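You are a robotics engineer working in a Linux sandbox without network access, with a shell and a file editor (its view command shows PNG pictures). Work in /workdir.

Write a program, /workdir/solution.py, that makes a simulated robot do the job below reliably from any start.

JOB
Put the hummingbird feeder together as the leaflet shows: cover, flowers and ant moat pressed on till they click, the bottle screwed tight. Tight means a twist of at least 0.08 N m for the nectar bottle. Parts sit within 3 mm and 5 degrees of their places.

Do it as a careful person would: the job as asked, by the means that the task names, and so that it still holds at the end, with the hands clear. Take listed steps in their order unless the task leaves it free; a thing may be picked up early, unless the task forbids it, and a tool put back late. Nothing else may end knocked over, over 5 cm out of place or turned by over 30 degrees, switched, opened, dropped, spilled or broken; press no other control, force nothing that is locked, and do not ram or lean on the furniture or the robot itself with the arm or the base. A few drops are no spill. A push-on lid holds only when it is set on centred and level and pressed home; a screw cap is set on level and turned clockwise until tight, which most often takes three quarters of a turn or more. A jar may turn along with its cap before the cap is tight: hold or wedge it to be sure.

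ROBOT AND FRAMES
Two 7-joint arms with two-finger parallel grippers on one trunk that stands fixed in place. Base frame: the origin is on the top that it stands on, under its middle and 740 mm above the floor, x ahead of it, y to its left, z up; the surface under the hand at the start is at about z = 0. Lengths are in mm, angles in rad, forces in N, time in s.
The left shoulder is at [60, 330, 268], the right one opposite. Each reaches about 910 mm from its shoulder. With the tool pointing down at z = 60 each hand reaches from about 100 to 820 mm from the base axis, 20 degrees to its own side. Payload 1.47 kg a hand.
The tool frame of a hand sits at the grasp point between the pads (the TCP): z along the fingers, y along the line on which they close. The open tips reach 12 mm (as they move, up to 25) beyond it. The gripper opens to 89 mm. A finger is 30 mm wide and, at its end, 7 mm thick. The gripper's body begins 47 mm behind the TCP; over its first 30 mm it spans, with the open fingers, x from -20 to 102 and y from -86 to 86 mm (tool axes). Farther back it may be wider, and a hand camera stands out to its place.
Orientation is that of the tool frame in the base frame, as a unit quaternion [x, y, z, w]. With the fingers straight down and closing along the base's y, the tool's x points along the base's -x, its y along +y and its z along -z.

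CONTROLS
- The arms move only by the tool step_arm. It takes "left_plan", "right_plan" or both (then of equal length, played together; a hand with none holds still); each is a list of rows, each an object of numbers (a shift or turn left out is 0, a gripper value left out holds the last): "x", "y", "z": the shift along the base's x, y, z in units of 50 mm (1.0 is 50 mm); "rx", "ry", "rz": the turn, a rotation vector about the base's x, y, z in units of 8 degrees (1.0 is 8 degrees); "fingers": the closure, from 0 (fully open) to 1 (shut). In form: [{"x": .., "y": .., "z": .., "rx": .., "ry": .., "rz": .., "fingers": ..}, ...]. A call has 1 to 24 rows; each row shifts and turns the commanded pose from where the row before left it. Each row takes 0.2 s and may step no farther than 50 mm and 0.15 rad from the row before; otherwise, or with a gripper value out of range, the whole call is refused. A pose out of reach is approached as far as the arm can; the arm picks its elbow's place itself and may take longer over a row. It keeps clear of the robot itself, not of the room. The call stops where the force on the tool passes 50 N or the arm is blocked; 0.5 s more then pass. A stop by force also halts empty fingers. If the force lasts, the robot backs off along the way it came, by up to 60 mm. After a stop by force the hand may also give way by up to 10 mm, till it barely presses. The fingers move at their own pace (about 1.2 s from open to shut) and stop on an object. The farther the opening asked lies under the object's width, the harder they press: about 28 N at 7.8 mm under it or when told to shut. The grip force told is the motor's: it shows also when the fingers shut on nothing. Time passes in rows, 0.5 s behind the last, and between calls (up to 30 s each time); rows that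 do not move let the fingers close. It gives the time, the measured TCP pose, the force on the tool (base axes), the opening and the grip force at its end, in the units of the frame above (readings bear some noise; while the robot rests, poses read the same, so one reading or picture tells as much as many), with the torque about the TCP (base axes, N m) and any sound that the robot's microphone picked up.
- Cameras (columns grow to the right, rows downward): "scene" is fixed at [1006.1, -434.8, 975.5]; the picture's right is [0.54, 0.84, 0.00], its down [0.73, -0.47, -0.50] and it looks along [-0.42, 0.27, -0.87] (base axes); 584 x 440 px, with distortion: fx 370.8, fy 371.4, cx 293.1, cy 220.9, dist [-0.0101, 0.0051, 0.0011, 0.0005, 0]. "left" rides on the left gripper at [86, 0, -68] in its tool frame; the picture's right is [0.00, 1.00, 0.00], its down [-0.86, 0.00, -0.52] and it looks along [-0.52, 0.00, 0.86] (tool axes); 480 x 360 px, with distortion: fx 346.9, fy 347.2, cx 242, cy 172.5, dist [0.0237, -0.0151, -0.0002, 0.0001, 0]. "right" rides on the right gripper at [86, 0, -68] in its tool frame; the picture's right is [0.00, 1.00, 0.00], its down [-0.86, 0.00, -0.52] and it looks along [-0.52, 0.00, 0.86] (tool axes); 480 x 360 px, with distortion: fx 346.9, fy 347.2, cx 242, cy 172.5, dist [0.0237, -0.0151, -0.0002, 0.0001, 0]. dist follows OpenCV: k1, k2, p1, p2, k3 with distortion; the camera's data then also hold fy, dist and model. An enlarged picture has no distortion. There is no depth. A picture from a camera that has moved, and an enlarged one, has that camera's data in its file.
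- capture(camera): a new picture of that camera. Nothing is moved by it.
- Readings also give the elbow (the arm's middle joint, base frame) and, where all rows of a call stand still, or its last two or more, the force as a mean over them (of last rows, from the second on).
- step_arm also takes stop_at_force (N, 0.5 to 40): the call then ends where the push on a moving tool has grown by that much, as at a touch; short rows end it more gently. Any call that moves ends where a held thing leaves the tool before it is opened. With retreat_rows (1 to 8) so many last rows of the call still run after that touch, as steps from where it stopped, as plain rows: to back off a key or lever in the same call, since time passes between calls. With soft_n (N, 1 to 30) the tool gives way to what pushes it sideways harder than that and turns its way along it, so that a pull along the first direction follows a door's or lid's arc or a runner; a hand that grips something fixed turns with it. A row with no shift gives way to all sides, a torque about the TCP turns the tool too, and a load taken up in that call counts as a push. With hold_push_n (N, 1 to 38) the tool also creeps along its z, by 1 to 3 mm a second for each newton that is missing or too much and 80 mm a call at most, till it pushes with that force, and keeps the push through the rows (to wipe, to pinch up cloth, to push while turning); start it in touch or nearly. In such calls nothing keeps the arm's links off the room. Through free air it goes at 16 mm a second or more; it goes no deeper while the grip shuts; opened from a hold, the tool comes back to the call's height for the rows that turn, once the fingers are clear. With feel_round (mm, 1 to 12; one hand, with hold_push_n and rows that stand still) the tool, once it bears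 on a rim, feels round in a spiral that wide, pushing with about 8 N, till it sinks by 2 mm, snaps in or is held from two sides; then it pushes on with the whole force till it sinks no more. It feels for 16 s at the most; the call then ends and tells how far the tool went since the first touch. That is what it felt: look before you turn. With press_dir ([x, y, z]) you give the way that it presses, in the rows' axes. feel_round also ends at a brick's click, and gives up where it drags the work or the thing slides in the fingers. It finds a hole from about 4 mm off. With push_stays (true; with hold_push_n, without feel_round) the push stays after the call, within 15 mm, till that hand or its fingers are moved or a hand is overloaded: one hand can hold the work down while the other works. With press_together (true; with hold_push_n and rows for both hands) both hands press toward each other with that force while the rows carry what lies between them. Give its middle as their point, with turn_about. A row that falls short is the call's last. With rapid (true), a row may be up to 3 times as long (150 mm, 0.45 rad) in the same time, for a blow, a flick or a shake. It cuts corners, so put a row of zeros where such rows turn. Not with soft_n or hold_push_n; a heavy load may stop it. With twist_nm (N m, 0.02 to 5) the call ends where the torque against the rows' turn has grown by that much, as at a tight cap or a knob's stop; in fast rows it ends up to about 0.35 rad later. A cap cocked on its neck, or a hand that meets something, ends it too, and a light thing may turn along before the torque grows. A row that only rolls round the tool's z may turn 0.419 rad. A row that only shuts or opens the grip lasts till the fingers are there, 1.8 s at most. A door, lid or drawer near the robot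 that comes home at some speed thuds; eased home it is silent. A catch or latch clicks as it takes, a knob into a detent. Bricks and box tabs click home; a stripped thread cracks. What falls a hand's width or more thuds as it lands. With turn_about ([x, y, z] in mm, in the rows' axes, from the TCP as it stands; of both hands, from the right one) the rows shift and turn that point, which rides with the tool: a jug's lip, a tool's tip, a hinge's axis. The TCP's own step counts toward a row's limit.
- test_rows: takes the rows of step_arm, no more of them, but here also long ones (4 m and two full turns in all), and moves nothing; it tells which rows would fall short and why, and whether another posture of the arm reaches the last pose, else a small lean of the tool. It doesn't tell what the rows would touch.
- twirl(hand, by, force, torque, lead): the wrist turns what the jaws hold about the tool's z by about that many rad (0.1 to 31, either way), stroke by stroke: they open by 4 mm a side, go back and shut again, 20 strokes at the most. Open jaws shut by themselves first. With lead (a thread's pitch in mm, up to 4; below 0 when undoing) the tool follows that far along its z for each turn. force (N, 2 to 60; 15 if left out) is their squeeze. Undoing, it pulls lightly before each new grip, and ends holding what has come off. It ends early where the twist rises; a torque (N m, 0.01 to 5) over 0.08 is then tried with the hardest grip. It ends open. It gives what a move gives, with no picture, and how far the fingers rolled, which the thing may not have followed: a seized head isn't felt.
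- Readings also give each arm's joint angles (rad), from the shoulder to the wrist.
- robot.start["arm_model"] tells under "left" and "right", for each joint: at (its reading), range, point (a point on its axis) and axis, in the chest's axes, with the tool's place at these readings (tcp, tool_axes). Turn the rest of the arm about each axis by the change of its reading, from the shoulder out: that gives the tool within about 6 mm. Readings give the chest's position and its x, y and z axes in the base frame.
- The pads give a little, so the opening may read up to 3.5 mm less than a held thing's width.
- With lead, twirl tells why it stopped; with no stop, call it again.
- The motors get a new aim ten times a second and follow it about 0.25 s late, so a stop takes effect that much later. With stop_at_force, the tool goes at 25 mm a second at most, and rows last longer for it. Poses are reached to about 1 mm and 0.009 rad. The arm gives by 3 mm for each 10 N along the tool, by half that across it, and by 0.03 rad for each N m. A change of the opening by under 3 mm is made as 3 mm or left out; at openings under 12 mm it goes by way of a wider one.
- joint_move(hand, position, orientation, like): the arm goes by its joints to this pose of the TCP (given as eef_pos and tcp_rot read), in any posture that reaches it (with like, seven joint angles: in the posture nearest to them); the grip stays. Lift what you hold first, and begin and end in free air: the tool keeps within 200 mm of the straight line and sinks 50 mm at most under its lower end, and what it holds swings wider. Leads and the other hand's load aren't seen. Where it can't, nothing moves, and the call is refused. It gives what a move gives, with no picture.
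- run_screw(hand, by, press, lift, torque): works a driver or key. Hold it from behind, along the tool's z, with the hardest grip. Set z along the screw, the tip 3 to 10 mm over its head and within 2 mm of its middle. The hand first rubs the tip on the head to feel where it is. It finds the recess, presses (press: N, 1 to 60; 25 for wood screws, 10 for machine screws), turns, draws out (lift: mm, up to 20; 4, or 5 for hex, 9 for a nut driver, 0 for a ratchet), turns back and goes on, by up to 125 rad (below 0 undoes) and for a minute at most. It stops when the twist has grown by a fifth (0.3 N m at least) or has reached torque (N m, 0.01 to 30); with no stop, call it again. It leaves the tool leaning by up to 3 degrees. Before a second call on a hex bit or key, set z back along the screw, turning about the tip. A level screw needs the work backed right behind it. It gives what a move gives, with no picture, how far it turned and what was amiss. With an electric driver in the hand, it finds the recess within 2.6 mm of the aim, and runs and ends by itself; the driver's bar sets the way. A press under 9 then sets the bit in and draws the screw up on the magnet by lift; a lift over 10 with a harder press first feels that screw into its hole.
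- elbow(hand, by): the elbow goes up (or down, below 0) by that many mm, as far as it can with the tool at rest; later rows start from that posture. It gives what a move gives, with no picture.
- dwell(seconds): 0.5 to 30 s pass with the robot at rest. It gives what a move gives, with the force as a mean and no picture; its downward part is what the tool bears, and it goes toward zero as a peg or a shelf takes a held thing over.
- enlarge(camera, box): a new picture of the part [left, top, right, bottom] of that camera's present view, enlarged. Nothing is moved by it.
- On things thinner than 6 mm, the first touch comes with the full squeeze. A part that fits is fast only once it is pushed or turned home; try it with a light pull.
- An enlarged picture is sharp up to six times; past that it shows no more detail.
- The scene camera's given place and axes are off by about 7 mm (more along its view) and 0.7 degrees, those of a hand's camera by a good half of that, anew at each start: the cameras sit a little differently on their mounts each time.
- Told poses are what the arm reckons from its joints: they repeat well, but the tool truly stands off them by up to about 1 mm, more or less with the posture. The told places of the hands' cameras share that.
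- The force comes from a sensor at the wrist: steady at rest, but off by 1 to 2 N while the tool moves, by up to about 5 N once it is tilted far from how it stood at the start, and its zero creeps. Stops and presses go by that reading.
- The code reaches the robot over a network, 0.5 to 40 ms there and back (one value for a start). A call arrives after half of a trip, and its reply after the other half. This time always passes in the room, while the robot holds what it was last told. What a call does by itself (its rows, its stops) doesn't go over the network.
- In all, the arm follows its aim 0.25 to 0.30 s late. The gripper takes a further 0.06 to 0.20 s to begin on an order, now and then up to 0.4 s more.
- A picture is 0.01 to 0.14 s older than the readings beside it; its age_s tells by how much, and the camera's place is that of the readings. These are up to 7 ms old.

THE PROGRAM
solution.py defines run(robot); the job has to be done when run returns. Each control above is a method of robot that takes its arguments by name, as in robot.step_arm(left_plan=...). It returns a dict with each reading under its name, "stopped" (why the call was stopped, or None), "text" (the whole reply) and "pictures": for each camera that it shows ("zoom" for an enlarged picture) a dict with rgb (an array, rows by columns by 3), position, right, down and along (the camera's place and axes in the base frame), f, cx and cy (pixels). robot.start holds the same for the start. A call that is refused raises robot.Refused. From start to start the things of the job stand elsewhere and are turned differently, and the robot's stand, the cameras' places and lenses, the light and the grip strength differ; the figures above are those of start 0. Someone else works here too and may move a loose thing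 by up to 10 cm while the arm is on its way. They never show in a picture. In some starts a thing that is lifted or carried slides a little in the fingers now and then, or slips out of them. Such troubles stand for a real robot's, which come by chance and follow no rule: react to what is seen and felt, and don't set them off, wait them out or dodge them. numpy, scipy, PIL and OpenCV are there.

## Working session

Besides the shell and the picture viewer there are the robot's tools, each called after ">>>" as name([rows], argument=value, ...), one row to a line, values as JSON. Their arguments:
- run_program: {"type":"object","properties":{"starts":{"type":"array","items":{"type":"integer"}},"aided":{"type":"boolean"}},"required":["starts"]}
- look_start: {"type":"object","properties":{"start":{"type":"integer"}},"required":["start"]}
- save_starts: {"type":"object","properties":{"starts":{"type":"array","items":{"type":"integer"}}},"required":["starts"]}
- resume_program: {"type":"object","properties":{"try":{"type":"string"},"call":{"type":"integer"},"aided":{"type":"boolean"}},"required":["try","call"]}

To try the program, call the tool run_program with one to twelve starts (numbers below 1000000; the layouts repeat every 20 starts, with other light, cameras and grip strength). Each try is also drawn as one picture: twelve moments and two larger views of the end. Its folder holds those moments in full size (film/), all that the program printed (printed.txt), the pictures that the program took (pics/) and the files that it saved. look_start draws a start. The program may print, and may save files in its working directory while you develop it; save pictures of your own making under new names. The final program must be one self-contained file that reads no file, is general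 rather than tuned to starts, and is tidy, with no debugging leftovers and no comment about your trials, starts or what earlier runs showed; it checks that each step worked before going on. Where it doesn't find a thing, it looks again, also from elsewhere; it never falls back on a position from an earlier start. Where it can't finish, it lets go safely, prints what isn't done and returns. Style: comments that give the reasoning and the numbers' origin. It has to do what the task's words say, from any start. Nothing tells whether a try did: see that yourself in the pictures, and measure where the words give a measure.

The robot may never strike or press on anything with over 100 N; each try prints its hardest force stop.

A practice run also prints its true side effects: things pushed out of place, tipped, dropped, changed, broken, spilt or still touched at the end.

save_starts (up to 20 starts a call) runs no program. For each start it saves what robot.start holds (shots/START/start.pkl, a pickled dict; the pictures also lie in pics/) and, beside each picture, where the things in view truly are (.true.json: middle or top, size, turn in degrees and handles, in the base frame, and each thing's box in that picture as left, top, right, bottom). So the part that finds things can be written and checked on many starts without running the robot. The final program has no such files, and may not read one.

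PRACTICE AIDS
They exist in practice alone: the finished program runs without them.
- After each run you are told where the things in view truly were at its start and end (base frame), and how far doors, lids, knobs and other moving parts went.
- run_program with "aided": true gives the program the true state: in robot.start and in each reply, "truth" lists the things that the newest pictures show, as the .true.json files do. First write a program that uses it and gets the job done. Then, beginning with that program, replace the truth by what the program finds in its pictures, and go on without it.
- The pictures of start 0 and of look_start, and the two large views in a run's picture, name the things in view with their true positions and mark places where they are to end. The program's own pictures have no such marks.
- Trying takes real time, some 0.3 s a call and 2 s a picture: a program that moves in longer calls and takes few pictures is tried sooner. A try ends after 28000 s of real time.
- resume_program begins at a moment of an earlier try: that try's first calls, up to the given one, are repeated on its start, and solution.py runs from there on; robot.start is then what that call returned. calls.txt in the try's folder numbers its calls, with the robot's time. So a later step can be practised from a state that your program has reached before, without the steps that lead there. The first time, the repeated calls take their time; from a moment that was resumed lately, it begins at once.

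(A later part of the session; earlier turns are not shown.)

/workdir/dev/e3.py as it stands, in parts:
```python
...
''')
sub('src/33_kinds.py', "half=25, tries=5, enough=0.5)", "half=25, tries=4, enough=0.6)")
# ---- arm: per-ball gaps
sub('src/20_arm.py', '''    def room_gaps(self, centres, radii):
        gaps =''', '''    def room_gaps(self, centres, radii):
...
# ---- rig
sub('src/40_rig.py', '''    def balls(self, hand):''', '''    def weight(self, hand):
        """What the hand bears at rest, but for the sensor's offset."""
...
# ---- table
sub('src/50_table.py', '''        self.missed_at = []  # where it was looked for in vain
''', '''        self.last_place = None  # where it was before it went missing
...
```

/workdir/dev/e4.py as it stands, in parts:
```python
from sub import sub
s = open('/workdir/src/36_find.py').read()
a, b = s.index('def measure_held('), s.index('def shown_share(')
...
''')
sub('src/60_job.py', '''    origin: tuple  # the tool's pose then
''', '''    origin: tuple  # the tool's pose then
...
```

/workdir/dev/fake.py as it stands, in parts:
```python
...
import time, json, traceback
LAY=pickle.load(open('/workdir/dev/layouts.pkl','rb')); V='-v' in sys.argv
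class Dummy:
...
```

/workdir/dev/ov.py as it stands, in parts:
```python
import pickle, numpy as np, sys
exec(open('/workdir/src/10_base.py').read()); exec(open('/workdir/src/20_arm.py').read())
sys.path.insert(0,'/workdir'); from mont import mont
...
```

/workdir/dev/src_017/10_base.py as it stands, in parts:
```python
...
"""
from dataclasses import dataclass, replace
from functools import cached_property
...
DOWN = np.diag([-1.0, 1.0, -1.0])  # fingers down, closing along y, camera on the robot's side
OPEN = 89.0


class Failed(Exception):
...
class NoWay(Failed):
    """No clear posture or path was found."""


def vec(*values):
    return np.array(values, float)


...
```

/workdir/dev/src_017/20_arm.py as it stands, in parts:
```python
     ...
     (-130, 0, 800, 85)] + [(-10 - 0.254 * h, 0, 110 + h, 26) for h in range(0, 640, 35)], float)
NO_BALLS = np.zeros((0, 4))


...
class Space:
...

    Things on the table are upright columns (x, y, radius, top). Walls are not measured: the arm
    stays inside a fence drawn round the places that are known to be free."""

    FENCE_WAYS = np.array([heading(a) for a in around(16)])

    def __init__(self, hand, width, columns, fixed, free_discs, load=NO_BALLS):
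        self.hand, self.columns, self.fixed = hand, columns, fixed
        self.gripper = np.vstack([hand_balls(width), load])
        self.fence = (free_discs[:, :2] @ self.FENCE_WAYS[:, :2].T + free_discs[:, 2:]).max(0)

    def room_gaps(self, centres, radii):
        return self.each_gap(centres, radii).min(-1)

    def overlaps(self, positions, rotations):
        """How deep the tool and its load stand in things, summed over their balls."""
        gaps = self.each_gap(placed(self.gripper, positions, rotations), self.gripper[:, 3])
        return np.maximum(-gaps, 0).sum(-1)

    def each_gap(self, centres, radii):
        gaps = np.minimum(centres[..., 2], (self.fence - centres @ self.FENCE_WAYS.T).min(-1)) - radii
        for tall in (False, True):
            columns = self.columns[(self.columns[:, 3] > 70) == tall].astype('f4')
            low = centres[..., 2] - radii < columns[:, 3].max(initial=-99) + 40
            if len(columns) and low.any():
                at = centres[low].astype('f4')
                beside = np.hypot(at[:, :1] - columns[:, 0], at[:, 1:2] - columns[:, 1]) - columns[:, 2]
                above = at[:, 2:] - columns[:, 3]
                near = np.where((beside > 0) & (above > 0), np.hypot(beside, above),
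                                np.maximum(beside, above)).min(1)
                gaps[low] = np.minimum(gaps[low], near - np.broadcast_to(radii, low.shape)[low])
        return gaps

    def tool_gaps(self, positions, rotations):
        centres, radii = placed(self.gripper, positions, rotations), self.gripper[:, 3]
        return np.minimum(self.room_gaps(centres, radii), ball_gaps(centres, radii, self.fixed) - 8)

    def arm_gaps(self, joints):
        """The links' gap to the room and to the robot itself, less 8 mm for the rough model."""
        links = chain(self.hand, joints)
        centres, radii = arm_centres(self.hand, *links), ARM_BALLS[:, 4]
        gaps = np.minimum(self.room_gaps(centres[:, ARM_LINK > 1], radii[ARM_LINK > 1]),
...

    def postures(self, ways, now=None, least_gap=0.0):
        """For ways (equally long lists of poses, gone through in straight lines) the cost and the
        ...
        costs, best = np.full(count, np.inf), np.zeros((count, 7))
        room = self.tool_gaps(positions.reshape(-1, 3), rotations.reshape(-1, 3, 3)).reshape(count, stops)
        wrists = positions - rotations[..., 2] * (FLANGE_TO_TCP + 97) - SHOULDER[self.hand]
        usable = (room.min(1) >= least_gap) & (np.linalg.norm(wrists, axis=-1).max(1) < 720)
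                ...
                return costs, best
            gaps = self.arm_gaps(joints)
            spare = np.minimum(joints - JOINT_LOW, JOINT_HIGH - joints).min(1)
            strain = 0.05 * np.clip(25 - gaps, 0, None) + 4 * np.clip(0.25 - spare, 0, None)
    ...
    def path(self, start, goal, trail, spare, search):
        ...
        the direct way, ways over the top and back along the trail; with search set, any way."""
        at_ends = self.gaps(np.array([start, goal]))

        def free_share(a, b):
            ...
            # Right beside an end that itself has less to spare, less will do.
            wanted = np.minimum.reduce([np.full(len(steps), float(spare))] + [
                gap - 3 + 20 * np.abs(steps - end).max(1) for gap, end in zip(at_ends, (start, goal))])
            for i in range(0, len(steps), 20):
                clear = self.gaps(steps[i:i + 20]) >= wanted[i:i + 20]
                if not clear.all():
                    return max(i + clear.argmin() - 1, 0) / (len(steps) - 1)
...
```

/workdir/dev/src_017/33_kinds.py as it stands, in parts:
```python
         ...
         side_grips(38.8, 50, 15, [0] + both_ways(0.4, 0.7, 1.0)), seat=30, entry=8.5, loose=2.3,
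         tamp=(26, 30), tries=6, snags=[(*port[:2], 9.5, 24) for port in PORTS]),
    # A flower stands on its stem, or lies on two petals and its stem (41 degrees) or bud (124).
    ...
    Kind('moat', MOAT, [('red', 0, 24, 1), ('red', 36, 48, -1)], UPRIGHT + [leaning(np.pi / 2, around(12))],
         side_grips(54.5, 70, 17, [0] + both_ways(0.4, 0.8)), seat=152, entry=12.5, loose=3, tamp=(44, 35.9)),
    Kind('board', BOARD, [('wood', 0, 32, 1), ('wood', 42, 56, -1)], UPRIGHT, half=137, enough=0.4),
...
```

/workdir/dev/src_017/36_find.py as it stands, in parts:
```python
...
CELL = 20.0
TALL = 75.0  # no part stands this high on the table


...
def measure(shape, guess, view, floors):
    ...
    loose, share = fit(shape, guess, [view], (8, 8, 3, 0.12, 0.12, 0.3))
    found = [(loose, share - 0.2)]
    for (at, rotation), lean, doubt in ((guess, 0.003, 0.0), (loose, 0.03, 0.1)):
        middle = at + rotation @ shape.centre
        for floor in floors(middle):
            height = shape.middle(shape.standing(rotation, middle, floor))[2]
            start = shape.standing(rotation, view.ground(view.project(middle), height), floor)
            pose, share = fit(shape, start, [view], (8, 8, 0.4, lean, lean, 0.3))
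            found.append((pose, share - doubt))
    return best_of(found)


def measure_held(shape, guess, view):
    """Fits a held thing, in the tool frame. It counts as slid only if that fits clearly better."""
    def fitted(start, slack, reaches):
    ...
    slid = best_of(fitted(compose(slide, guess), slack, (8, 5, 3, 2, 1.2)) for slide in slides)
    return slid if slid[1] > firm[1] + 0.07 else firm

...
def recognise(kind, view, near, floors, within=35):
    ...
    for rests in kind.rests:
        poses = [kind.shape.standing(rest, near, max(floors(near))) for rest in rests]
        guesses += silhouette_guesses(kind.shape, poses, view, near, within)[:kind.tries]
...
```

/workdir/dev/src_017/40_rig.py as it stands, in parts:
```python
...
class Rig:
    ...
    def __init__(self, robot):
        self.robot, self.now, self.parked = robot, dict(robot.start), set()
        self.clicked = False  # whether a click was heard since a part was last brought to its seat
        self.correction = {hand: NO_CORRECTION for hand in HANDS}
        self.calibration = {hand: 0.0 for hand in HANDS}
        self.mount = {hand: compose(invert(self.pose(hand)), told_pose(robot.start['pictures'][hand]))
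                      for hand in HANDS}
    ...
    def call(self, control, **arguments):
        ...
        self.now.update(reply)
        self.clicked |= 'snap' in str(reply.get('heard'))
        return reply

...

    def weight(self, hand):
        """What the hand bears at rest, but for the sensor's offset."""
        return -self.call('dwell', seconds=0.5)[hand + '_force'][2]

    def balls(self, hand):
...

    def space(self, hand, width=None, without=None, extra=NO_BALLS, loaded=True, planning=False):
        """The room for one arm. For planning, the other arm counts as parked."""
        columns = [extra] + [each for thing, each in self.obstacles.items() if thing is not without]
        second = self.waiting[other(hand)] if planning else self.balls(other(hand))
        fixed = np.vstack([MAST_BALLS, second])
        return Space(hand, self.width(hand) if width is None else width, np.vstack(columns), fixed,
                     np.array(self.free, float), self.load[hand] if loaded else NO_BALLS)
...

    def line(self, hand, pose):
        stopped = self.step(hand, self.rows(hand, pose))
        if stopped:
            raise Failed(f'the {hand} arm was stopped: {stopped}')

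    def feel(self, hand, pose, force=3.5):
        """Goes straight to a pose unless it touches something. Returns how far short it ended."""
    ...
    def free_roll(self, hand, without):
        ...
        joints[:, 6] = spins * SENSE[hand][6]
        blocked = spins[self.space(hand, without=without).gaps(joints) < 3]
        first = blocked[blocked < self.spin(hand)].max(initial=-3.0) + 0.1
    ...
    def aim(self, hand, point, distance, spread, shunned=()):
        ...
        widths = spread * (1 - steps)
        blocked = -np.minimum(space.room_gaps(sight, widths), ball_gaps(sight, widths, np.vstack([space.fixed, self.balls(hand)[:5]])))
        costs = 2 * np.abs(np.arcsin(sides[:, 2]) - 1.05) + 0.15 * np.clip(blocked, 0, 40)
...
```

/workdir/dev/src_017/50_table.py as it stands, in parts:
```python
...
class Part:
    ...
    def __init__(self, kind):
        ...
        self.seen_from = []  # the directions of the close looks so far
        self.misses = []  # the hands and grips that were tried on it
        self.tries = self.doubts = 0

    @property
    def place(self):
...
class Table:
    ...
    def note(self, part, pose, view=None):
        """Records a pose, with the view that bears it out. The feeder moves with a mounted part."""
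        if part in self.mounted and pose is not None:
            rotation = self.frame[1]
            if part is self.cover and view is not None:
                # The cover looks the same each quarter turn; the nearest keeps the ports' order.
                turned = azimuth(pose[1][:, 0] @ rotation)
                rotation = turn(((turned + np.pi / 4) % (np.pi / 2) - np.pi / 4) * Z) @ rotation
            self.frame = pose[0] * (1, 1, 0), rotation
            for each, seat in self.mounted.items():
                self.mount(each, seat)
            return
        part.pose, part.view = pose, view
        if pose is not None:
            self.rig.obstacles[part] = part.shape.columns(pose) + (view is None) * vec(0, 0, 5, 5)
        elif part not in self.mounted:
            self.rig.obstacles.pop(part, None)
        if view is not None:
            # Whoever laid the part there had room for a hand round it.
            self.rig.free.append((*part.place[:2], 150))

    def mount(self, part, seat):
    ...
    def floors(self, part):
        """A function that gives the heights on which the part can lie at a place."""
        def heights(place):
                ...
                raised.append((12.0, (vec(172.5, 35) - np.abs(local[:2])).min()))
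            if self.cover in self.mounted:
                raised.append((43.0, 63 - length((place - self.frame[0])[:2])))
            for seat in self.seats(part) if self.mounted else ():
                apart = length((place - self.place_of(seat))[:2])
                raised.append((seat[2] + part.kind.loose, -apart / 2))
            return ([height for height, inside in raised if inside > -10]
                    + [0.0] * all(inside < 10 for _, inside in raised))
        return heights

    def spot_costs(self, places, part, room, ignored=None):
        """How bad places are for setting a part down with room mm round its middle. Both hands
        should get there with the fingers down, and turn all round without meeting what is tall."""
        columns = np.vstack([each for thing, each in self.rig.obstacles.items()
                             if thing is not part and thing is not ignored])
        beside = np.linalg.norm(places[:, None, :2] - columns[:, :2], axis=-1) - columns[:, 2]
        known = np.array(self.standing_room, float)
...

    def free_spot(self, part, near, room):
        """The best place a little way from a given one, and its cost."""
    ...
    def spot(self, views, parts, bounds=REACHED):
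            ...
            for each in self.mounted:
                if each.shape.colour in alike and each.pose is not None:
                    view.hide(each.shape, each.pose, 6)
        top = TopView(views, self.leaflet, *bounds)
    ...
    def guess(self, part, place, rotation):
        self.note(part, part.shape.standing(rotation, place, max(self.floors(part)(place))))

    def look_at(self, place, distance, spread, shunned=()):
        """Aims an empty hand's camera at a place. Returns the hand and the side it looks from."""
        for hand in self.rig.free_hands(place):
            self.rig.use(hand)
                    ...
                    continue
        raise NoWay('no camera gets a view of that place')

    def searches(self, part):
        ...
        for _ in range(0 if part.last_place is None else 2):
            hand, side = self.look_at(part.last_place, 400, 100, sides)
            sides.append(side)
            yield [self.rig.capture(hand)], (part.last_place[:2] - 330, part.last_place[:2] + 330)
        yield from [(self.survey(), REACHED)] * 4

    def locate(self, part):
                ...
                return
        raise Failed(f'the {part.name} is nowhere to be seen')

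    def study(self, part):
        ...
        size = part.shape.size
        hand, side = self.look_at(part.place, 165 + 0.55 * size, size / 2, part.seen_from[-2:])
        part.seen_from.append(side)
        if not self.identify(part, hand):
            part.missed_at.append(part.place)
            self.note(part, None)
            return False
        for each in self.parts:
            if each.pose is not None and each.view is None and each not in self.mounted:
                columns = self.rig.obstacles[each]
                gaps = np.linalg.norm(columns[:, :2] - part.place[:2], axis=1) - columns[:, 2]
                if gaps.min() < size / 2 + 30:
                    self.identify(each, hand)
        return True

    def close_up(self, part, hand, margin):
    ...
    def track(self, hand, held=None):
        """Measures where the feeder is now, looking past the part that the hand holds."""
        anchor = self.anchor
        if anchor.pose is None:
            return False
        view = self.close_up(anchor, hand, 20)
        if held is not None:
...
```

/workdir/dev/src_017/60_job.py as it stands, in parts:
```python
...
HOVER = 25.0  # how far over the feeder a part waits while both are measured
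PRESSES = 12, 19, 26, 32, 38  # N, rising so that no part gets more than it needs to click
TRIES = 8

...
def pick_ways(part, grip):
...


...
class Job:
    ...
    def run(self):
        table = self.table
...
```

```bash
cd /workdir/dev; cat > /tmp/p1.py <<'EOF'
import sys; sys.path.insert(0,'/workdir/dev')
from sub import sub
f='src/20_arm.py'
sub(f,"NO_BALLS = np.zeros((0, 4))\n","""# The robot itself keeps the fingers 85 mm from the axes of the arms' feet.
FOOT_GUARDS = np.array([(*at[:2], z, 78.5) for at in SHOULDER.values() for z in (5, 35, 65, 95)])
NO_BALLS = np.zeros((0, 4))
""")
a=open('/workdir/'+f).read()
i=a.index("    Things on the table are upright columns"); j=a.index("    def postures(")
a=a[:i]+'''    Things on the table are upright columns (x, y, radius, top). Walls are not measured: the arm
    stays inside a fence drawn round the places that are known to be free. Gaps come in three
    rows: to the table with what lies low on it, to what stands tall, and to the robot itself."""

    FENCE_WAYS = np.array([heading(a) for a in around(16)])

    def __init__(self, hand, width, columns, fixed, free_discs, load=NO_BALLS):
        self.hand, self.columns, self.fixed = hand, columns, fixed
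        self.gripper = np.vstack([hand_balls(width), load])
        self.fence = (free_discs[:, :2] @ self.FENCE_WAYS[:, :2].T + free_discs[:, 2:]).max(0)

    def room_gaps(self, centres, radii):
        """The first two rows of gaps, for each single ball."""
        floor = np.minimum(centres[..., 2], (self.fence - centres @ self.FENCE_WAYS.T).min(-1)) - radii
        gaps = np.stack([floor, np.full(floor.shape, 99.0)])
        for tall, row in enumerate(gaps):
            columns = self.columns[(self.columns[:, 3] > TALL) == tall].astype('f4')
            low = centres[..., 2] - radii < columns[:, 3].max(initial=-99) + 40
            if len(columns) and low.any():
                at = centres[low].astype('f4')
                beside = np.hypot(at[:, :1] - columns[:, 0], at[:, 1:2] - columns[:, 1]) - columns[:, 2]
                above = at[:, 2:] - columns[:, 3]
                near = np.where((beside > 0) & (above > 0), np.hypot(beside, above),
                                np.maximum(beside, above)).min(1)
                row[low] = np.minimum(row[low], near - np.broadcast_to(radii, low.shape)[low])
        return gaps

    def overlaps(self, positions, rotations):
        """How deep the tool and its load stand in things, summed over their balls."""
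        gaps = self.room_gaps(placed(self.gripper, positions, rotations), self.gripper[:, 3])
        return np.maximum(-gaps.min(0), 0).sum(-1)

    def tool_gaps(self, positions, rotations):
        centres, radii = placed(self.gripper, positions, rotations), self.gripper[:, 3]
        to_robot = ball_gaps(centres, radii, np.vstack([self.fixed, FOOT_GUARDS])) - 8
        return np.vstack([self.room_gaps(centres, radii).min(-1), to_robot])

    def arm_gaps(self, joints):
        """The links' gaps, less 8 mm for the rough model."""
        links = chain(self.hand, joints)
        centres, radii = arm_centres(self.hand, *links), ARM_BALLS[:, 4]
        to_room = self.room_gaps(centres[:, ARM_LINK > 1], radii[ARM_LINK > 1]).min(-1)
        to_robot = ball_gaps(centres[:, ARM_LINK > 0], radii[ARM_LINK > 0], self.fixed)
        outer = np.concatenate([centres[:, ARM_LINK > 3], placed(self.gripper, *tool_of(*links))], 1)
        sizes = np.r_[radii[ARM_LINK > 3], self.gripper[:, 3]]
        for pick, own in ((slice(None), ARM_LINK < 2), (slice(-len(self.gripper), None), ARM_LINK == 3)):
            apart = np.linalg.norm(outer[:, pick, None] - centres[:, None, own], axis=-1) - radii[own]
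            to_robot = np.minimum(to_robot, (apart.min(-1) - sizes[pick]).min(-1))
        return np.vstack([to_room, to_robot]) - 8

    def gaps(self, joints):
        return np.minimum(self.arm_gaps(joints), self.tool_gaps(*tool_of(*chain(self.hand, joints))))

'''+a[j:]
open('/workdir/'+f,'w').write(a)
sub(f,"room = self.tool_gaps(positions.reshape(-1, 3), rotations.reshape(-1, 3, 3)).reshape(count, stops)",
      "room = self.tool_gaps(positions.reshape(-1, 3), rotations.reshape(-1, 3, 3))\n        room = room.min(0).reshape(count, stops)")
sub(f,"gaps = self.arm_gaps(joints)\n            spare","gaps = self.arm_gaps(joints).min(0)\n            spare")
sub(f,'''        at_ends = self.gaps(np.array([start, goal]))
''','''        at_ends = self.gaps(np.array([start, goal])).T[..., None]
        # The robot's own way strays some mm from such a leg, and what is tall is easily upset.
        spares = spare * vec(1, 2.2, 1)[:, None]
''')
sub(f,'''            wanted = np.minimum.reduce([np.full(len(steps), float(spare))] + [
                gap - 3 + 20 * np.abs(steps - end).max(1) for gap, end in zip(at_ends, (start, goal))])
            for i in range(0, len(steps), 20):
                clear = self.gaps(steps[i:i + 20]) >= wanted[i:i + 20]
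''','''            wanted = np.minimum(spares, np.minimum(*(
                gaps - 3 + 1.7 * spares * np.abs(steps - end).max(1)
                for gaps, end in zip(at_ends, (start, goal)))))
            for i in range(0, len(steps), 20):
                clear = (self.gaps(steps[i:i + 20]) >= wanted[:, i:i + 20]).all(0)
''')
sub('src/36_find.py',"TALL = 75.0  # no part stands this high on the table\n","")
sub('src/10_base.py',"OPEN = 89.0\n","OPEN = 89.0\nTALL = 75.0  # no part stands this high on the table\n")
sub('src/10_base.py','''    """No clear posture or path was found."""
''','''    """No clear posture or path was found."""


class Missing(Failed):
    """A part was sought in vain."""
''')
f='src/40_rig.py'
sub(f,"blocked = spins[self.space(hand, without=without).gaps(joints) < 3]","blocked = spins[self.space(hand, without=without).gaps(joints).min(0) < 3]")
sub(f,"blocked = -np.minimum(space.room_gaps(sight, widths), ball_gaps(sight, widths, np.vstack([space.fixed, self.balls(hand)[:5]])))",
"robot = np.vstack([space.fixed, self.balls(hand)[:5]])\n        blocked = -np.minimum(space.room_gaps(sight, widths).min((0, 2)), ball_gaps(sight, widths, robot))")
sub(f,'''        self.clicked = False  # whether a click was heard since a part was last brought to its seat
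''','''        self.clicked = False  # whether a click was heard since a part was last brought to its seat
        self.fits = 0  # how many push fits hold, by their sounds: they snap home and pop apart
        self.zero = {hand: np.zeros(3) for hand in HANDS}  # what the force sensors read untouched
''')
sub(f,'''        self.clicked |= 'snap' in str(reply.get('heard'))
''','''        heard = str(reply.get('heard'))
        self.clicked |= 'snap' in heard
        self.fits += heard.count('snap') - heard.count('pop')
''')
sub(f,'''    def weight(self, hand):
        """What the hand bears at rest, but for the sensor's offset."""
        return -self.call('dwell', seconds=0.5)[hand + '_force'][2]
''','''    def force(self, hand):
        return self.now[hand + '_force'] - self.zero[hand]

    def force_at_rest(self, hand):
        self.call('dwell', seconds=0.5)
        return self.force(hand)

    def tare(self, hand):
        self.zero[hand] += self.force_at_rest(hand)
''')
sub(f,'''    def space(self, hand, width=None, without=None, extra=NO_BALLS, loaded=True, planning=False):
        """The room for one arm. For planning, the other arm counts as parked."""
        columns = [extra] + [each for thing, each in self.obstacles.items() if thing is not without]
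''','''    def columns(self, without=()):
        return np.vstack([NO_BALLS] + [each for thing, each in self.obstacles.items() if thing not in without])

    def space(self, hand, width=None, without=(), extra=NO_BALLS, loaded=True, planning=False):
        """The room for one arm. For planning, the other arm counts as parked."""
        columns = np.vstack([extra, self.columns(without)])
''')
sub(f,"return Space(hand, self.width(hand) if width is None else width, np.vstack(columns), fixed,","return Space(hand, self.width(hand) if width is None else width, columns, fixed,")
sub(f,'''    def line(self, hand, pose):
        stopped = self.step(hand, self.rows(hand, pose))
        if stopped:
''','''    def shift(self, hand, by):
        """Moves the pose that was asked for, from which the true one falls short under a load."""
        return self.step(hand, [dict(zip('xyz', (by / 100).tolist()))] * 2)

    def line(self, hand, pose):
        stopped = self.step(hand, self.rows(hand, pose))
        if 'left the tool' in str(stopped):  # no obstacle; the opening tells what is still held
            stopped = self.step(hand, self.rows(hand, pose))
        if stopped:
''')
EOF
python3 /tmp/p1.py; grep -n "held thing left" /workdir/runs/01[67]*/log.txt | sed 's/  */ /g' | cut -c15-120
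```

```text
016_start0/log.txt:569:712.5 #515 push<press<tamp r [468.1 -47.3 212.8] tilt 0 F [ 0.1 -0.5 0. ] Tz 0.0 w 
016_start5/log.txt:380:452.9 #413 leg<reach<survey r [368.3 -66.3 167.9] tilt 16 F [-0.3 0.2 1.6] Tz -0.02
016_start5/log.txt:381:452.9 PRINT the bottle: the right arm was stopped: stopped (right hand): the held t
016_start6/log.txt:99:113.2 #102 leg<reach<carry l [336.7 3.3 113.5] tilt 22 F [ 5.9 6.6 -0.1] Tz 0.02 w 0
016_start6/log.txt:100:113.2 PRINT the cover: the left arm was stopped: stopped (left hand): the held thin
016_start6/log.txt:315:363.2 #307 push<press<tamp l [354.3 236.3 212. ] tilt 0 F [0.4 0. 0.1] Tz -0.02 w 4
017_start11/log.txt:351:398.8 #315 push<press<tamp r [423.7 139.5 211.7] tilt 0 F [0.1 0.3 0.1] Tz 0.0 w 4
017_start15/log.txt:86: 96.9 #89 leg<reach<carry r [320. -91.4 112.1] tilt 22 F [ 0.2 2.8 -0.8] Tz 0.12 w 
017_start15/log.txt:87: 96.9 PRINT the cover: the right arm was stopped: stopped (right hand): the held th
017_start15/log.txt:105:117.0 #106 leg<reach<carry r [231.4 31.6 103.1] tilt 0 F [ 0.1 0. -0.1] Tz 0.0 w 0
017_start15/log.txt:106:117.0 PRINT the cover: the right arm was stopped: stopped (right hand): the held t
017_start15/log.txt:386:451.5 #363 line<tamp<click_in l [239.5 29.5 237.5] tilt 0 F [ 0.2 -0.1 -0.2] Tz 0.
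017_start15/log.txt:387:451.5 PRINT the ant moat: the left arm was stopped: stopped in row 2 (left hand): 
017_start16/log.txt:276:321.1 #227 leg<leg<leg r [209.1 122.1 170. ] tilt 39 F [-0.7 -1.2 0.1] Tz -0.04 w 
017_start16/log.txt:277:321.1 PRINT the flowers: the right arm was stopped: stopped (right hand): the held
017_start17/log.txt:312:374.0 #304 push<press<tamp l [365.1 166.9 212.3] tilt 0 F [-0.1 0. 0.3] Tz 0.0 w 4
```

```bash
cd /workdir/dev; cat > /tmp/p2.py <<'EOF'
import sys; sys.path.insert(0,'/workdir/dev')
from sub import sub
f='src/40_rig.py'
sub(f,'''    def shift(self, hand, by):
        """Moves the pose that was asked for, from which the true one falls short under a load."""
        return self.step(hand, [dict(zip('xyz', (by / 100).tolist()))] * 2)

''','')
sub(f,'''    def feel(self, hand, pose, force=3.5):''','''    def shift(self, hand, by):
        self.line(hand, shifted(self.pose(hand), by))

    def feel(self, hand, pose, force=3.5):''')

f='src/50_table.py'
sub(f,'''        self.misses = []  # the hands and grips that were tried on it
''','''        self.misses = []  # the hands and grips that were tried on it
        self.taken_from = []  # the tool's rotations in those tries
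        self.given_room_by = []  # the things that were moved out of its way
''')
sub(f,'''        """Records a pose, with the view that bears it out. The feeder moves with a mounted part."""
        if part in self.mounted and pose is not None:
            rotation = self.frame[1]
            if part is self.cover and view is not None:
                # The cover looks the same each quarter turn; the nearest keeps the ports' order.
                turned = azimuth(pose[1][:, 0] @ rotation)
                rotation = turn(((turned + np.pi / 4) % (np.pi / 2) - np.pi / 4) * Z) @ rotation
            self.frame = pose[0] * (1, 1, 0), rotation
            for each, seat in self.mounted.items():
                self.mount(each, seat)
            return
        part.pose, part.view = pose, view
        if pose is not None:
            self.rig.obstacles[part] = part.shape.columns(pose) + (view is None) * vec(0, 0, 5, 5)
        elif part not in self.mounted:
            self.rig.obstacles.pop(part, None)
        if view is not None:
            # Whoever laid the part there had room for a hand round it.
            self.rig.free.append((*part.place[:2], 150))
''','''        """Records a pose, with the view that bears it out."""
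        if part in self.mounted:
            return self.note_mounted(part, pose, view)
        part.pose, part.view = pose, view
        if pose is None:
            self.rig.obstacles.pop(part, None)
        else:
            self.rig.obstacles[part] = part.shape.columns(pose) + (view is None) * vec(0, 0, 5, 5)
        if view is not None:
            # Whoever laid the part there had room for a hand round it.
            self.rig.free.append((*part.place[:2], 150))

    def note_mounted(self, part, pose, view):
        """The feeder counts as standing where it was, till a close view shows it elsewhere."""
        if view is None:
            part.pose = pose or compose(self.frame, (self.mounted[part], np.eye(3)))
            return
        # The cover looks the same each quarter turn; the nearest keeps the ports' order.
        turned = azimuth(pose[1][:, 0] @ self.frame[1]) if part is self.cover else 0
        self.set_frame(pose[0], turn(((turned + np.pi / 4) % (np.pi / 2) - np.pi / 4) * Z) @ self.frame[1])

    def set_frame(self, place, rotation):
        self.frame = place * (1, 1, 0), rotation
        for part, seat in self.mounted.items():
            self.mount(part, seat)
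''')
sub(f,'''            if self.cover in self.mounted:
                raised.append((43.0, 63 - length((place - self.frame[0])[:2])))
''','''            off_axis = length((place - self.frame[0])[:2])
            if self.cover in self.mounted:
                raised.append((43.0, 63 - off_axis))
            if self.ring in self.mounted and part in self.flowers:
                raised.append((33.0, min(90 - off_axis, 0)))  # on the ring's spokes, or under them
''')
sub(f,'''    def spot_costs(self, places, part, room, ignored=None):''','''    def spot_costs(self, places, part, room, ignored=()):''')
sub(f,'''        columns = np.vstack([each for thing, each in self.rig.obstacles.items()
                             if thing is not part and thing is not ignored])
''','''        columns = self.rig.columns([part, *ignored])
''')
sub(f,'''    def free_spot(self, part, near, room):''','''    def neighbours(self, part, within):
        """The other parts that lie within some mm of a part's middle, the nearest first."""
        gaps = {each: (np.linalg.norm(columns[:, :2] - part.place[:2], axis=1) - columns[:, 2]).min()
                for each, columns in self.rig.obstacles.items() if each in self.parts and each is not part}
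        return sorted((each for each in gaps if gaps[each] < within), key=gaps.get)

    def free_spot(self, part, near, room):''')
sub(f,'''        raise Failed(f'the {part.name} is nowhere to be seen')
''','''        raise Missing(f'the {part.name} is nowhere to be seen')
''')
sub(f,'''        hand, side = self.look_at(part.place, 165 + 0.55 * size, size / 2, part.seen_from[-2:])
        part.seen_from.append(side)
        if not self.identify(part, hand):
            part.missed_at.append(part.place)
            self.note(part, None)
            return False
        for each in self.parts:
            if each.pose is not None and each.view is None and each not in self.mounted:
                columns = self.rig.obstacles[each]
                gaps = np.linalg.norm(columns[:, :2] - part.place[:2], axis=1) - columns[:, 2]
                if gaps.min() < size / 2 + 30:
                    self.identify(each, hand)
        return True
''','''        hand, side = self.look_at(part.place, 165 + 0.55 * size, size / 2, part.seen_from[-2:])
        part.seen_from += [side] * bool(hand)
        if not hand or not self.identify(part, hand):
            part.missed_at.append(part.place)
            self.note(part, None)
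            return False
        for each in self.neighbours(part, size / 2 + 30):
            if each.view is None and each not in self.mounted:
                self.identify(each, hand)
        return True
''')
sub(f,'''        """Aims an empty hand's camera at a place. Returns the hand and the side it looks from."""
''','''        """Aims an empty hand's camera at a place. Returns the hand, if one gets a view of it, and
        the side that it looks from."""
''')
sub(f,'''        raise NoWay('no camera gets a view of that place')
''','''        return None, None
''')
sub(f,'''            hand, side = self.look_at(part.last_place, 400, 100, sides)
            sides.append(side)
            yield [self.rig.capture(hand)], (part.last_place[:2] - 330, part.last_place[:2] + 330)
''','''            hand, side = self.look_at(part.last_place, 400, 100, sides)
            if hand:
                sides.append(side)
                yield [self.rig.capture(hand)], (part.last_place[:2] - 330, part.last_place[:2] + 330)
''')
sub(f,'''        anchor = self.anchor
        if anchor.pose is None:
            return False
''','''        anchor = self.anchor
''')
sub(f,'''                if each.shape.colour in alike and each.pose is not None:
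''','''                if each.shape.colour in alike:
''')

f='src/36_find.py'
sub(f,'''    found = [(loose, share - 0.2)]
    for (at, rotation), lean, doubt in ((guess, 0.003, 0.0), (loose, 0.03, 0.1)):
        middle = at + rotation @ shape.centre
        for floor in floors(middle):
            height = shape.middle(shape.standing(rotation, middle, floor))[2]
            start = shape.standing(rotation, view.ground(view.project(middle), height), floor)
            pose, share = fit(shape, start, [view], (8, 8, 0.4, lean, lean, 0.3))
            found.append((pose, share - doubt))
    return best_of(found)
''','''    found = [(loose, share - 0.2)]
    starts = [(guess, guess[1], 0.003, 0.0), (loose, loose[1], 0.03, 0.1)]
    if length(shape.middle(loose) - shape.middle(guess)) > 4:
        starts.append((loose, guess[1], 0.003, 0.0))
    for near, rotation, lean, doubt in starts:
        middle = shape.middle(near)
        for floor in floors(middle):
            height = shape.middle(shape.standing(rotation, middle, floor))[2]
            start = shape.standing(rotation, view.ground(view.project(middle), height), floor)
            pose, share = fit(shape, start, [view], (8, 8, 0.4, lean, lean, 0.3))
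            found.append((pose, share - doubt))
    return best_of((pose, share - 0.3 * (shape.lowest(pose) < -3)) for pose, share in found)
''')
sub(f,'''    """Fits a held thing, in the tool frame. It counts as slid only if that fits clearly better."""''',
'''    """Fits a held thing, in the tool frame. It counts as slid only if that fits well and clearly
    better: among the fingers' edges and shadows a poor fit is found almost anywhere."""''')
sub(f,"return slid if slid[1] > firm[1] + 0.07 else firm","return slid if slid[1] > max(firm[1] + 0.07, 0.83) else firm")
EOF
python3 /tmp/p2.py; cat h1.py | head -40; cat h2.py | head -30
```

```text
"""re-runs recognise on all logged identify/confirm close-ups; prints those that are off"""
from vw import *
import sys,re,time,collections,multiprocessing
def board_pose(run):
    l=[x for x in open(f'/workdir/runs/{run}/log.txt') if 'BOARD' in x][0]
    m=re.search(r'BOARD \[([^\]]*)\] (-?\d+)',l); c=np.array(m.group(1).split(),float)
    return c*(1,1,0), S.turn(np.radians(float(m.group(2)))*S.Z)
def one(run):
    V,F=load(run); C=pickle.load(open(f'/workdir/runs/{run}/calib.pkl','rb')); B=board_pose(run); out=[]; rng=np.random.default_rng(0); seen=collections.Counter()
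    for f in F:
        w,name=f['name'].split('_')
        if w not in sys.argv[1].split(',') or name not in sys.argv[2].split(','): continue
        d=V[f['id']]; v=view(d,C[d['hand']]); kind=S.KINDS[name]
        T=[t for t in d['truth'] if name in t['name'] and t['foot_top_z'][0]<25]
        if not T: continue
        t=min(T,key=lambda t:S.length(t['centre']-kind.shape.middle(f['pose']))); c=np.array(t['centre'])
        if S.length(v.project(c)-v.size/2)>130: continue
        key=(name,tuple(c//8),tuple(v.at//40)); seen[key]+=1
        if seen[key]>1: continue
        v.far=v.depth(c); v.hide(S.BOARD,B,before=c)
        def floors(p):
            if name=='ring' and t['foot_top_z'][0]>15: return [18.4]
            ins=(S.vec(172.5,35)-np.abs(((p-B[0])@B[1])[:2])).min()
            return [12.]*(ins>-10).item()+[0.]*(ins<10).item()
        near=c+np.r_[rng.uniform(-8,8,2),0]; t0=time.process_time()
        pose,share=S.recognise(kind,v,near,floors)
        e=kind.shape.middle(pose)-c; tilt=np.degrees(S.tilt_of(pose))
        bad=S.length(e[:2])>3 or abs(e[2])>3 or abs(tilt-t['tilt'])>6 or share<kind.enough+0.1
        out.append((run,f['id'],w,name,e,tilt,t['tilt'],share,bad,time.process_time()-t0,draw(v,kind.shape,pose,'%s %d %.2f'%(run[-2:],f['id'],share)) if bad else None))
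    return out
if __name__=='__main__':
    R=sum(multiprocessing.Pool(2).map(one,sys.argv[3:],1),[])
    for r in R:
        if r[8]: print(*r[:5],'tilt %.0f/%d share %.2f'%r[5:8])
    for n in sorted({r[3] for r in R}):
        g=[r for r in R if r[3]==n]; ok=[r for r in g if not r[8]]
        print(n,len(g),'bad',len(g)-len(ok),'rms',np.sqrt(np.mean([r[4]**2 for r in ok],0)),'share',np.percentile([r[7] for r in ok],(5,25,50)),'cpu %.2f'%np.mean([r[9] for r in g]))
    ims=[r[10] for r in R if r[8]][:20]
    if ims: mont(ims,4 if len(ims)<13 else 5,w=380)
"""measure_held on logged in-hand views, from the logged pose and from a slid one"""
from vw import *
import sys,time,multiprocessing
def one(run):
    V,F=load(run); C=pickle.load(open(f'/workdir/runs/{run}/calib.pkl','rb')); out=[]; rng=np.random.default_rng(0)
    for f in F:
        w,name=f['name'].split('_')
        if w!='hand': continue
        d=V[f['id']]; v=view(d,C[d['hand']]); sh=S.KINDS[name].shape
        T=[t for t in d['truth'] if name in t['name']]
        if not T: continue
        t=min(T,key=lambda t:S.length(t['centre']-sh.middle(f['pose']))); c=np.array(t['centre']); v.far=v.depth(c)
        g=S.compose(S.invert(v.tool),f['pose']); t0=time.process_time()
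        p,share=S.measure_held(sh,g,v); W=S.compose(v.tool,p)
        pads=S.tip_reach(v.width)*S.Z-10*S.Z; R=S.turn(rng.uniform(-.3,.3)*S.Y); sl=(pads-R@pads+rng.uniform(-6,6,3)*(1,0,1),R)
        p2,s2=S.measure_held(sh,S.compose(sl,p),v)
        e=(sh.middle(W)-c)@v.tool[1]; e2=S.length(p2[0]-p[0]); a2=np.degrees(S.angle_between(p2[1][:,2],p[1][:,2]))
        bad=S.length(e)>3 or share<.7 or e2>1.5 or a2>2
        out.append((run,f['id'],name,e,share,np.degrees(S.tilt_of(W))-t['tilt'],e2,a2,s2,bad,time.process_time()-t0,draw(v,sh,W,'%s %d %.2f'%(run[-2:],f['id'],share)) if bad else None))
    return out
if __name__=='__main__':
    R=sum(multiprocessing.Pool(2).map(one,sys.argv[1:],1),[])
    for r in R:
        if r[9]: print(*r[:4],'share %.2f dtilt %.1f | slid %.1f %.1f share %.2f'%r[4:9])
    for n in sorted({r[2] for r in R}):
        g=[r for r in R if r[2]==n]
        print(n,len(g),'median |e|',np.median(np.abs([r[3] for r in g]),0),'share',np.percentile([r[4] for r in g],(5,25,50)),'cpu %.2f'%np.mean([r[10] for r in g]))
    ims=[r[11] for r in R if r[9]][:20]
    if ims: mont(ims,4 if len(ims)<13 else 5,w=380)
```

```bash
cd /workdir/dev; cat > /tmp/p3.py <<'EOF'
import sys; sys.path.insert(0,'/workdir/dev')
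from sub import sub
f='src/50_table.py'
sub(f,'''            if self.ring in self.mounted and part in self.flowers:
                raised.append((33.0, min(90 - off_axis, 0)))  # on the ring's spokes, or under them
''','')
sub(f,'''            return ([height for height, inside in raised if inside > -10]
                    + [0.0] * all(inside < 10 for _, inside in raised))
''','''            on_spokes = self.ring in self.mounted and part in self.flowers and 53 < off_axis < 100
            return (sorted((height for height, inside in raised if inside > -10), reverse=True)
                    + [0.0] * all(inside < 10 for _, inside in raised) + [33.0] * on_spokes)
''')
sub(f,'''"""A function that gives the heights on which the part can lie at a place."""''','''"""A function that gives the heights on which the part can lie at a place, likeliest first."""''')
sub(f,"max(self.floors(part)(place))","self.floors(part)(place)[0]")
sub('src/36_find.py',"max(floors(near))","floors(near)[0]")

f='src/60_job.py'
sub(f,'''PRESSES = 12, 19, 26, 32, 38  # N, rising so that no part gets more than it needs to click
''','')
sub(f,'''    return ways, np.array([1.5 * abs(grasp[1][2, 1]) for grasp in grasps])
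''','''    tried = [sum(length(turn_between(grasp[1], each)) < 0.4 for each in part.taken_from) for grasp in grasps]
    return ways, np.array([1.5 * abs(grasp[1][2, 1]) for grasp in grasps]) + 0.7 * np.array(tried)
''')
sub(f,'''and their costs: the jaws had best close level."""''','''and their costs: the jaws had best close level, and
    otherwise than in an earlier try."""''')
sub(f,'''        self.persist('clearing the hands', self.clear_hands, 1)
        print('Not done: ' + ', '.join(step[0] for step in steps) if steps else 'The feeder is assembled.')
''','''        self.persist('clearing the hands', self.clear_hands, 1)
        undone = [step[0] for step in steps] + ['a part that came loose again'] * (self.loose_fits() > 0)
        print('Not done: ' + ', '.join(undone) if undone else 'The feeder is assembled.')
''')
sub(f,'''                self.rig.line(hand, shifted(pose, (330 - pose[0][2]) * Z))
''','''                self.rig.shift(hand, (330 - height) * Z)
''')
sub(f,'''            pose = self.rig.pose(hand)
            if pose[0][2] < 325:
''','''            height = self.rig.pose(hand)[0][2]
            if height < 325:
''')
sub(f,"table.spot_costs(here[None], basin, 120, ring)","table.spot_costs(here[None], basin, 120, [ring])")
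sub(f,'''        if part not in table.mounted:
            table.locate(part)
            if not self.bring(part):
                return False
            self.press(self.held.hand, part)
            self.release()
        if not self.rig.clicked:
            self.tamp(part)
        self.settle(part)
        return self.home.issuperset(parts)
''','''        if part not in table.mounted:
            if not self.bring(part):
                return False
            self.press(self.held.hand, part)
            self.release()
        if self.loose_fits(part):
            self.tamp(part)
        if not self.rig.clicked:
            table.unmount(part)
            raise Failed(f'the {part.name} does not click')
        self.settle(part)
        if self.home.issuperset(parts):
            self.mend()
        return self.home.issuperset(parts)

    def loose_fits(self, *joining):
        """How many clicks are still to be heard, of the parts that were home and of any more."""
        return max(sum(bool(part.kind.tamp) for part in self.home.union(joining)) - self.rig.fits, 0)

    def mend(self):
        """If something was heard to pop apart, presses one part after the other till it clicks."""
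        for part in list(self.table.mounted):
            if part.kind.tamp and self.loose_fits():
                try:
                    self.tamp(part)
                except Failed:
                    self.recover()
''')
sub(f,'''            table.locate(table.bottle)
            if not self.bring(table.bottle):''','''            if not self.bring(table.bottle):''')
sub(f,"return self.rig.space(hand, grip.opening, part, np.reshape","return self.rig.space(hand, grip.opening, [part], np.reshape")
sub(f,"space = self.rig.space(hand, grip.opening, part, planning=True)","space = self.rig.space(hand, grip.opening, [part], planning=True)")
sub(f,'''        laid down more handily, and the answer is False."""
        table = self.table
''','''        laid down more handily or given more room, and the answer is False."""
        table = self.table
''')
sub(f,'''            raise NoWay(f'no hand can take the {part.name} where it lies')
        return plan is not None
''','''            self.make_room(part)
        return plan is not None

    def find(self, part):
        """Locates a loose part. A flower can hide under the ring, so the feeder is moved off it."""
        try:
            self.table.locate(part)
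        except Missing:
            if part in self.table.flowers and len(part.given_room_by) < 3:
                part.given_room_by.append(self.table.ring)
                self.shove()
            raise

    def make_room(self, part):
        """Moves the nearest thing that can be moved away from a part that no hand gets at."""
        table = self.table
        for each in table.neighbours(part, part.shape.size / 2 + 90):
            if each in part.given_room_by or each is table.board:
                continue
            part.given_room_by.append(each)
            if each is table.ring and each in table.mounted:
                return self.shove(part)
            if each not in table.mounted:
                table.locate(each)
                if self.move(each, self.handy_spot(each, each.place + 120 * unit(each.place - part.place))):
                    return
        raise NoWay(f'no hand can take the {part.name} where it lies')

    def shove(self, away_from=None):
        """Slides the feeder 80 mm over the table. The open fingers cradle the ring's rim, with
        their tips just over the height of a flower that may lie there."""
        rig, table = self.rig, self.table
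        table.locate(table.anchor)
        centre, directions = table.frame[0], np.array([heading(a) for a in around(16)])
        costs = sum(table.spot_costs(centre + far * directions, table.ring, 120, table.mounted) for far in (40, 80))
        if away_from is not None:
            costs += 6 * directions @ unit(away_from.place - centre)
        ways = []
        for direction in directions:
            # The fingers' sides meet the rim with the TCP 94 mm from the axis.
            start = (centre - 104 * direction + (30 + tip_reach(OPEN)) * Z, turn(azimuth(direction) * Z) @ DOWN)
            ways.append([shifted(start, by) for by in (LIFT * Z, 0 * Z, 90 * direction, 80 * direction + LIFT * Z)])
        for hand in rig.free_hands(centre):
            rig.use(hand)
            rig.fingers(hand, OPEN)
            with suppress(NoWay):
                choice = rig.reach(hand, ways, costs, rig.space(hand, without=table.mounted))
                break
        else:
            raise NoWay('no hand gets at the ring')
        _, start, end, _ = ways[choice]
        if rig.feel(hand, start) < 3:
            short = rig.feel(hand, end, 8)
            table.set_frame(centre + max(80 - short, 0) * directions[choice], table.frame[1])
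        rig.shift(hand, LIFT * Z - 10 * directions[choice])
        table.locate(table.anchor)
''')
sub(f,'''        table = self.table
        plan = self.plan(part, [Target(table.place_of(seat), seat=seat)''','''        table = self.table
        plan = self.plan(part, [Target(table.place_of(seat), seat=seat)''')
sub(f,'''        if part not in table.mounted:
            if not self.bring(part):
                return False
''','''        if part not in table.mounted:
            self.find(part)
            if not self.bring(part):
                return False
''')
sub(f,'''            if not self.bring(table.bottle):''','''            table.locate(table.bottle)
            if not self.bring(table.bottle):''')
sub(f,'''        if not table.confirm(part, hand):
            part.doubt('is no longer as it was')
''','''        part.taken_from.append(rig.pose(hand)[1])
        if not table.confirm(part, hand):
            part.doubt('is no longer as it was')
''')
sub(f,".gaps(rig.joints(hand))[0] < 15",".gaps(rig.joints(hand)).min() < 15")
sub(f,'''        for gap in (HOVER / 2, 5):  # the second move takes up what the first one missed by
            rig.line(hand, shifted(goal, (kind.entry + gap) * Z))
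        weight = rig.weight(hand)
        rig.feel(hand, shifted(goal, -1 * Z))
''','''        rig.tare(hand)
        # Each move takes up what the one before missed by.
        for height in (kind.entry + HOVER / 2, kind.entry + 5, -1):
            if rig.feel(hand, shifted(goal, height * Z)) > 2.5:
                break
''')
sub(f,"if rig.weight(hand) > weight + 1:  # it has","if rig.force_at_rest(hand)[2] < -1:  # it has")
sub(f,'''        """Bears down till the part clicks or the fingers slide down it, then eases off."""
        rig = self.rig
        lowest = rig.pose(hand)[0][2] - part.kind.loose - 2
        for force in PRESSES:
            if rig.clicked or rig.pose(hand)[0][2] < lowest:
                break
            rig.push(hand, force)
        rig.push(hand, 1.5)
''','''        """Bears down harder and harder till the part clicks or the fingers slide down it, then
        eases off. The arm yields like a spring, so each 3 mm that it is sent on add about 5 N.

        Under load it also creeps sideways, and a few N on the moat would pry the cover off. So it
        gives way to that force."""
        rig = self.rig
        start, sent = rig.pose(hand)[0], np.zeros(3)
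        while (self.loose_fits(part) and rig.force(hand)[2] < 43 and sent[2] > -60
               and start[2] - rig.pose(hand)[0][2] < part.kind.loose + 3):
            step = rig.force(hand) * (0.5, 0.5, 0) - 3 * Z
            rig.shift(hand, step)
            sent += step
        rig.shift(hand, rig.pose(hand)[0] - start - sent)
''')
sub(f,"space=rig.space(hand, without=part), least_gap=-1)","space=rig.space(hand, without=[part]), least_gap=-1)")
sub(f,'''        rig.feel(hand, shifted(goal, -5 * Z))
        touch = rig.pose(hand)
        if abs(touch[0][2] - goal[0][2]) < 3.5:
            self.press(hand, part)
            if not rig.clicked:
                # Past hold_push_n's 38 N: the arm gives 1.6 N for each mm that it is sent too far.
                rig.feel(hand, shifted(touch, -3 * Z))
                rig.step(hand, [{'z': -2 / 50}] * 14)
        rig.line(hand, shifted(touch, 35 * Z))
        if not rig.clicked:
            self.table.unmount(part)
            raise Failed(f'the {part.name} does not click')
''','''        rig.tare(hand)
        rig.feel(hand, shifted(goal, -5 * Z))
        if abs(rig.pose(hand)[0][2] - goal[0][2]) < 3.5:
            self.press(hand, part)
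        rig.shift(hand, 35 * Z)
''')
sub(f,"rig.free_roll(hand, bottle)","rig.free_roll(hand, [bottle])")
sub(f,"rig.line(hand, shifted(rig.pose(hand), 70 * Z))","rig.shift(hand, 70 * Z)")
sub('src/10_base.py',"from dataclasses import","from contextlib import suppress\nfrom dataclasses import")
f='src/33_kinds.py'
sub(f,"tamp=(26, 30)","tamp=(20, 30)")
sub(f,"loose=3, tamp=(44, 35.9))","loose=1.5, tamp=(0, 56))")
EOF
python3 /tmp/p3.py; cd ..; ./build.sh exp/dev.py; cat dev/data.py | head -30
```

```text
import pickle, glob, sys, numpy as np, cv2
sys.path.insert(0,'/workdir'); from mont import mont
np.set_printoptions(precision=2,suppress=True,linewidth=170)
def load(pat='006_*'):
    return {int(f.split('start')[1].split('/')[0]):pickle.load(open(f,'rb')) for f in sorted(glob.glob(f'/workdir/runs/{pat}/data.pkl'))}
import builtins
def lib():
    src=''.join(open(f).read() for f in sorted(glob.glob('/workdir/src/*.py')))
    open('/tmp/sol.py','w').write(src); sys.path.insert(0,'/tmp'); import sol; return sol
S=lib(); globals().update({k:v for k,v in vars(S).items() if not k.startswith('__')})
def mk(v,corr=None):
    at,ax=v['told']
    pic=dict(rgb=v['rgb'],position=at,right=ax[:,0],down=ax[:,1],along=ax[:,2],f=v['focal'][0],fy=v['focal'][1],cx=v['middle'][0],cy=v['middle'][1],dist=v.get('dist',0))
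    balls={h:robot_balls(h,v['joints'][h],89) for h in HANDS} if 'joints' in v else v['balls']
    w=View(pic,v['camera'],corr or NO_CORRECTION,balls,v['tool'] and compose(invert(v['tool']),v['told']),v['width']); w.tag=v.get('tag'); w.thing=v.get('thing'); return w
def draw(view,shape,pose,text='',k=2,gamma=1):
    im=cv2.resize((255*(view.rgb[:,:,::-1]/255.)**gamma).astype('u1'),None,fx=k,fy=k,interpolation=cv2.INTER_CUBIC)
    loc,n,kind=contour(shape,pose,view,4); P=pose[0]+loc@pose[1].T
    for u,ok in zip(view.project(P),view.shows(P)): cv2.circle(im,tuple(np.round((u*k+(k-1)/2)*8).astype(int).tolist()),6,(0,255,0) if ok else (255,0,0),-1,shift=3)
    cv2.putText(im,text,(4,22),0,.7,(0,255,255),2); return im
def corrections(D):
    C={'scene':NO_CORRECTION}
    for h in HANDS:
        F=[mk(v) for v in D['views'] if v['tag']=='finger' and v['camera']==h]
        for w in F: w.robot_mask=np.zeros(w.rgb.shape[:2],'u1')
        pose,sc=fit(fingers_shape(F[0].width),F[0].tool,F,(4,4,4,.005,.005,.005),(7,6,4,3,2,1,.6),F[0].tool[1])
        C[h]=compose(compose(invert(F[0].told),F[0].tool),compose(invert(pose),F[0].told))
    return C
```

```bash
cd /workdir/dev; python3 - <<'EOF'
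from data import *
LAY=pickle.load(open('layouts.pkl','rb'))
D={}
for i,L in LAY.items():
    for name,c,size,yaw,tilt in L:
        c=np.array(c,float); n=name.split()[-1]
        D.setdefault(n,[]).append((min(length((c-SHOULDER[h])[:2]) for h in HANDS),length(c[:2]),c[0],i))
for n,v in D.items():
    v=np.array(v); print(n,'base',np.sort(v[:,0])[:5].round(),'mast',np.sort(v[:,1])[:4].round(),'x',np.sort(v[:,2])[:3],'far',np.sort(v[:,0])[-3:].round())
EOF
```

```text
basin base [190. 191. 195. 210. 214.] mast [180. 275. 292. 305.] x [180. 194. 206.] far [432. 494. 511.]
ring base [291. 311. 319. 333. 351.] mast [214. 227. 260. 271.] x [211. 212. 257.] far [640. 649. 705.]
cover base [187. 187. 204. 237. 250.] mast [149. 199. 247. 323.] x [ 18. 170. 191.] far [864. 868. 869.]
flower base [ 96. 104. 111. 125. 129.] mast [131. 146. 148. 156.] x [-34. -26.  -7.] far [596. 642. 757.]
bottle base [143. 162. 199. 237. 254.] mast [143. 178. 190. 193.] x [-147.  -20.   14.] far [468. 629. 797.]
moat base [160. 270. 283. 298. 306.] mast [130. 154. 253. 260.] x [129. 137. 171.] far [443. 698. 722.]
leaflet base [399. 416. 426. 440. 457.] mast [495. 556. 557. 575.] x [454. 459. 485.] far [577. 591. 605.]
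board base [183. 207. 239. 240. 246.] mast [188. 188. 231. 383.] x [153. 153. 175.] far [280. 287. 328.]
```

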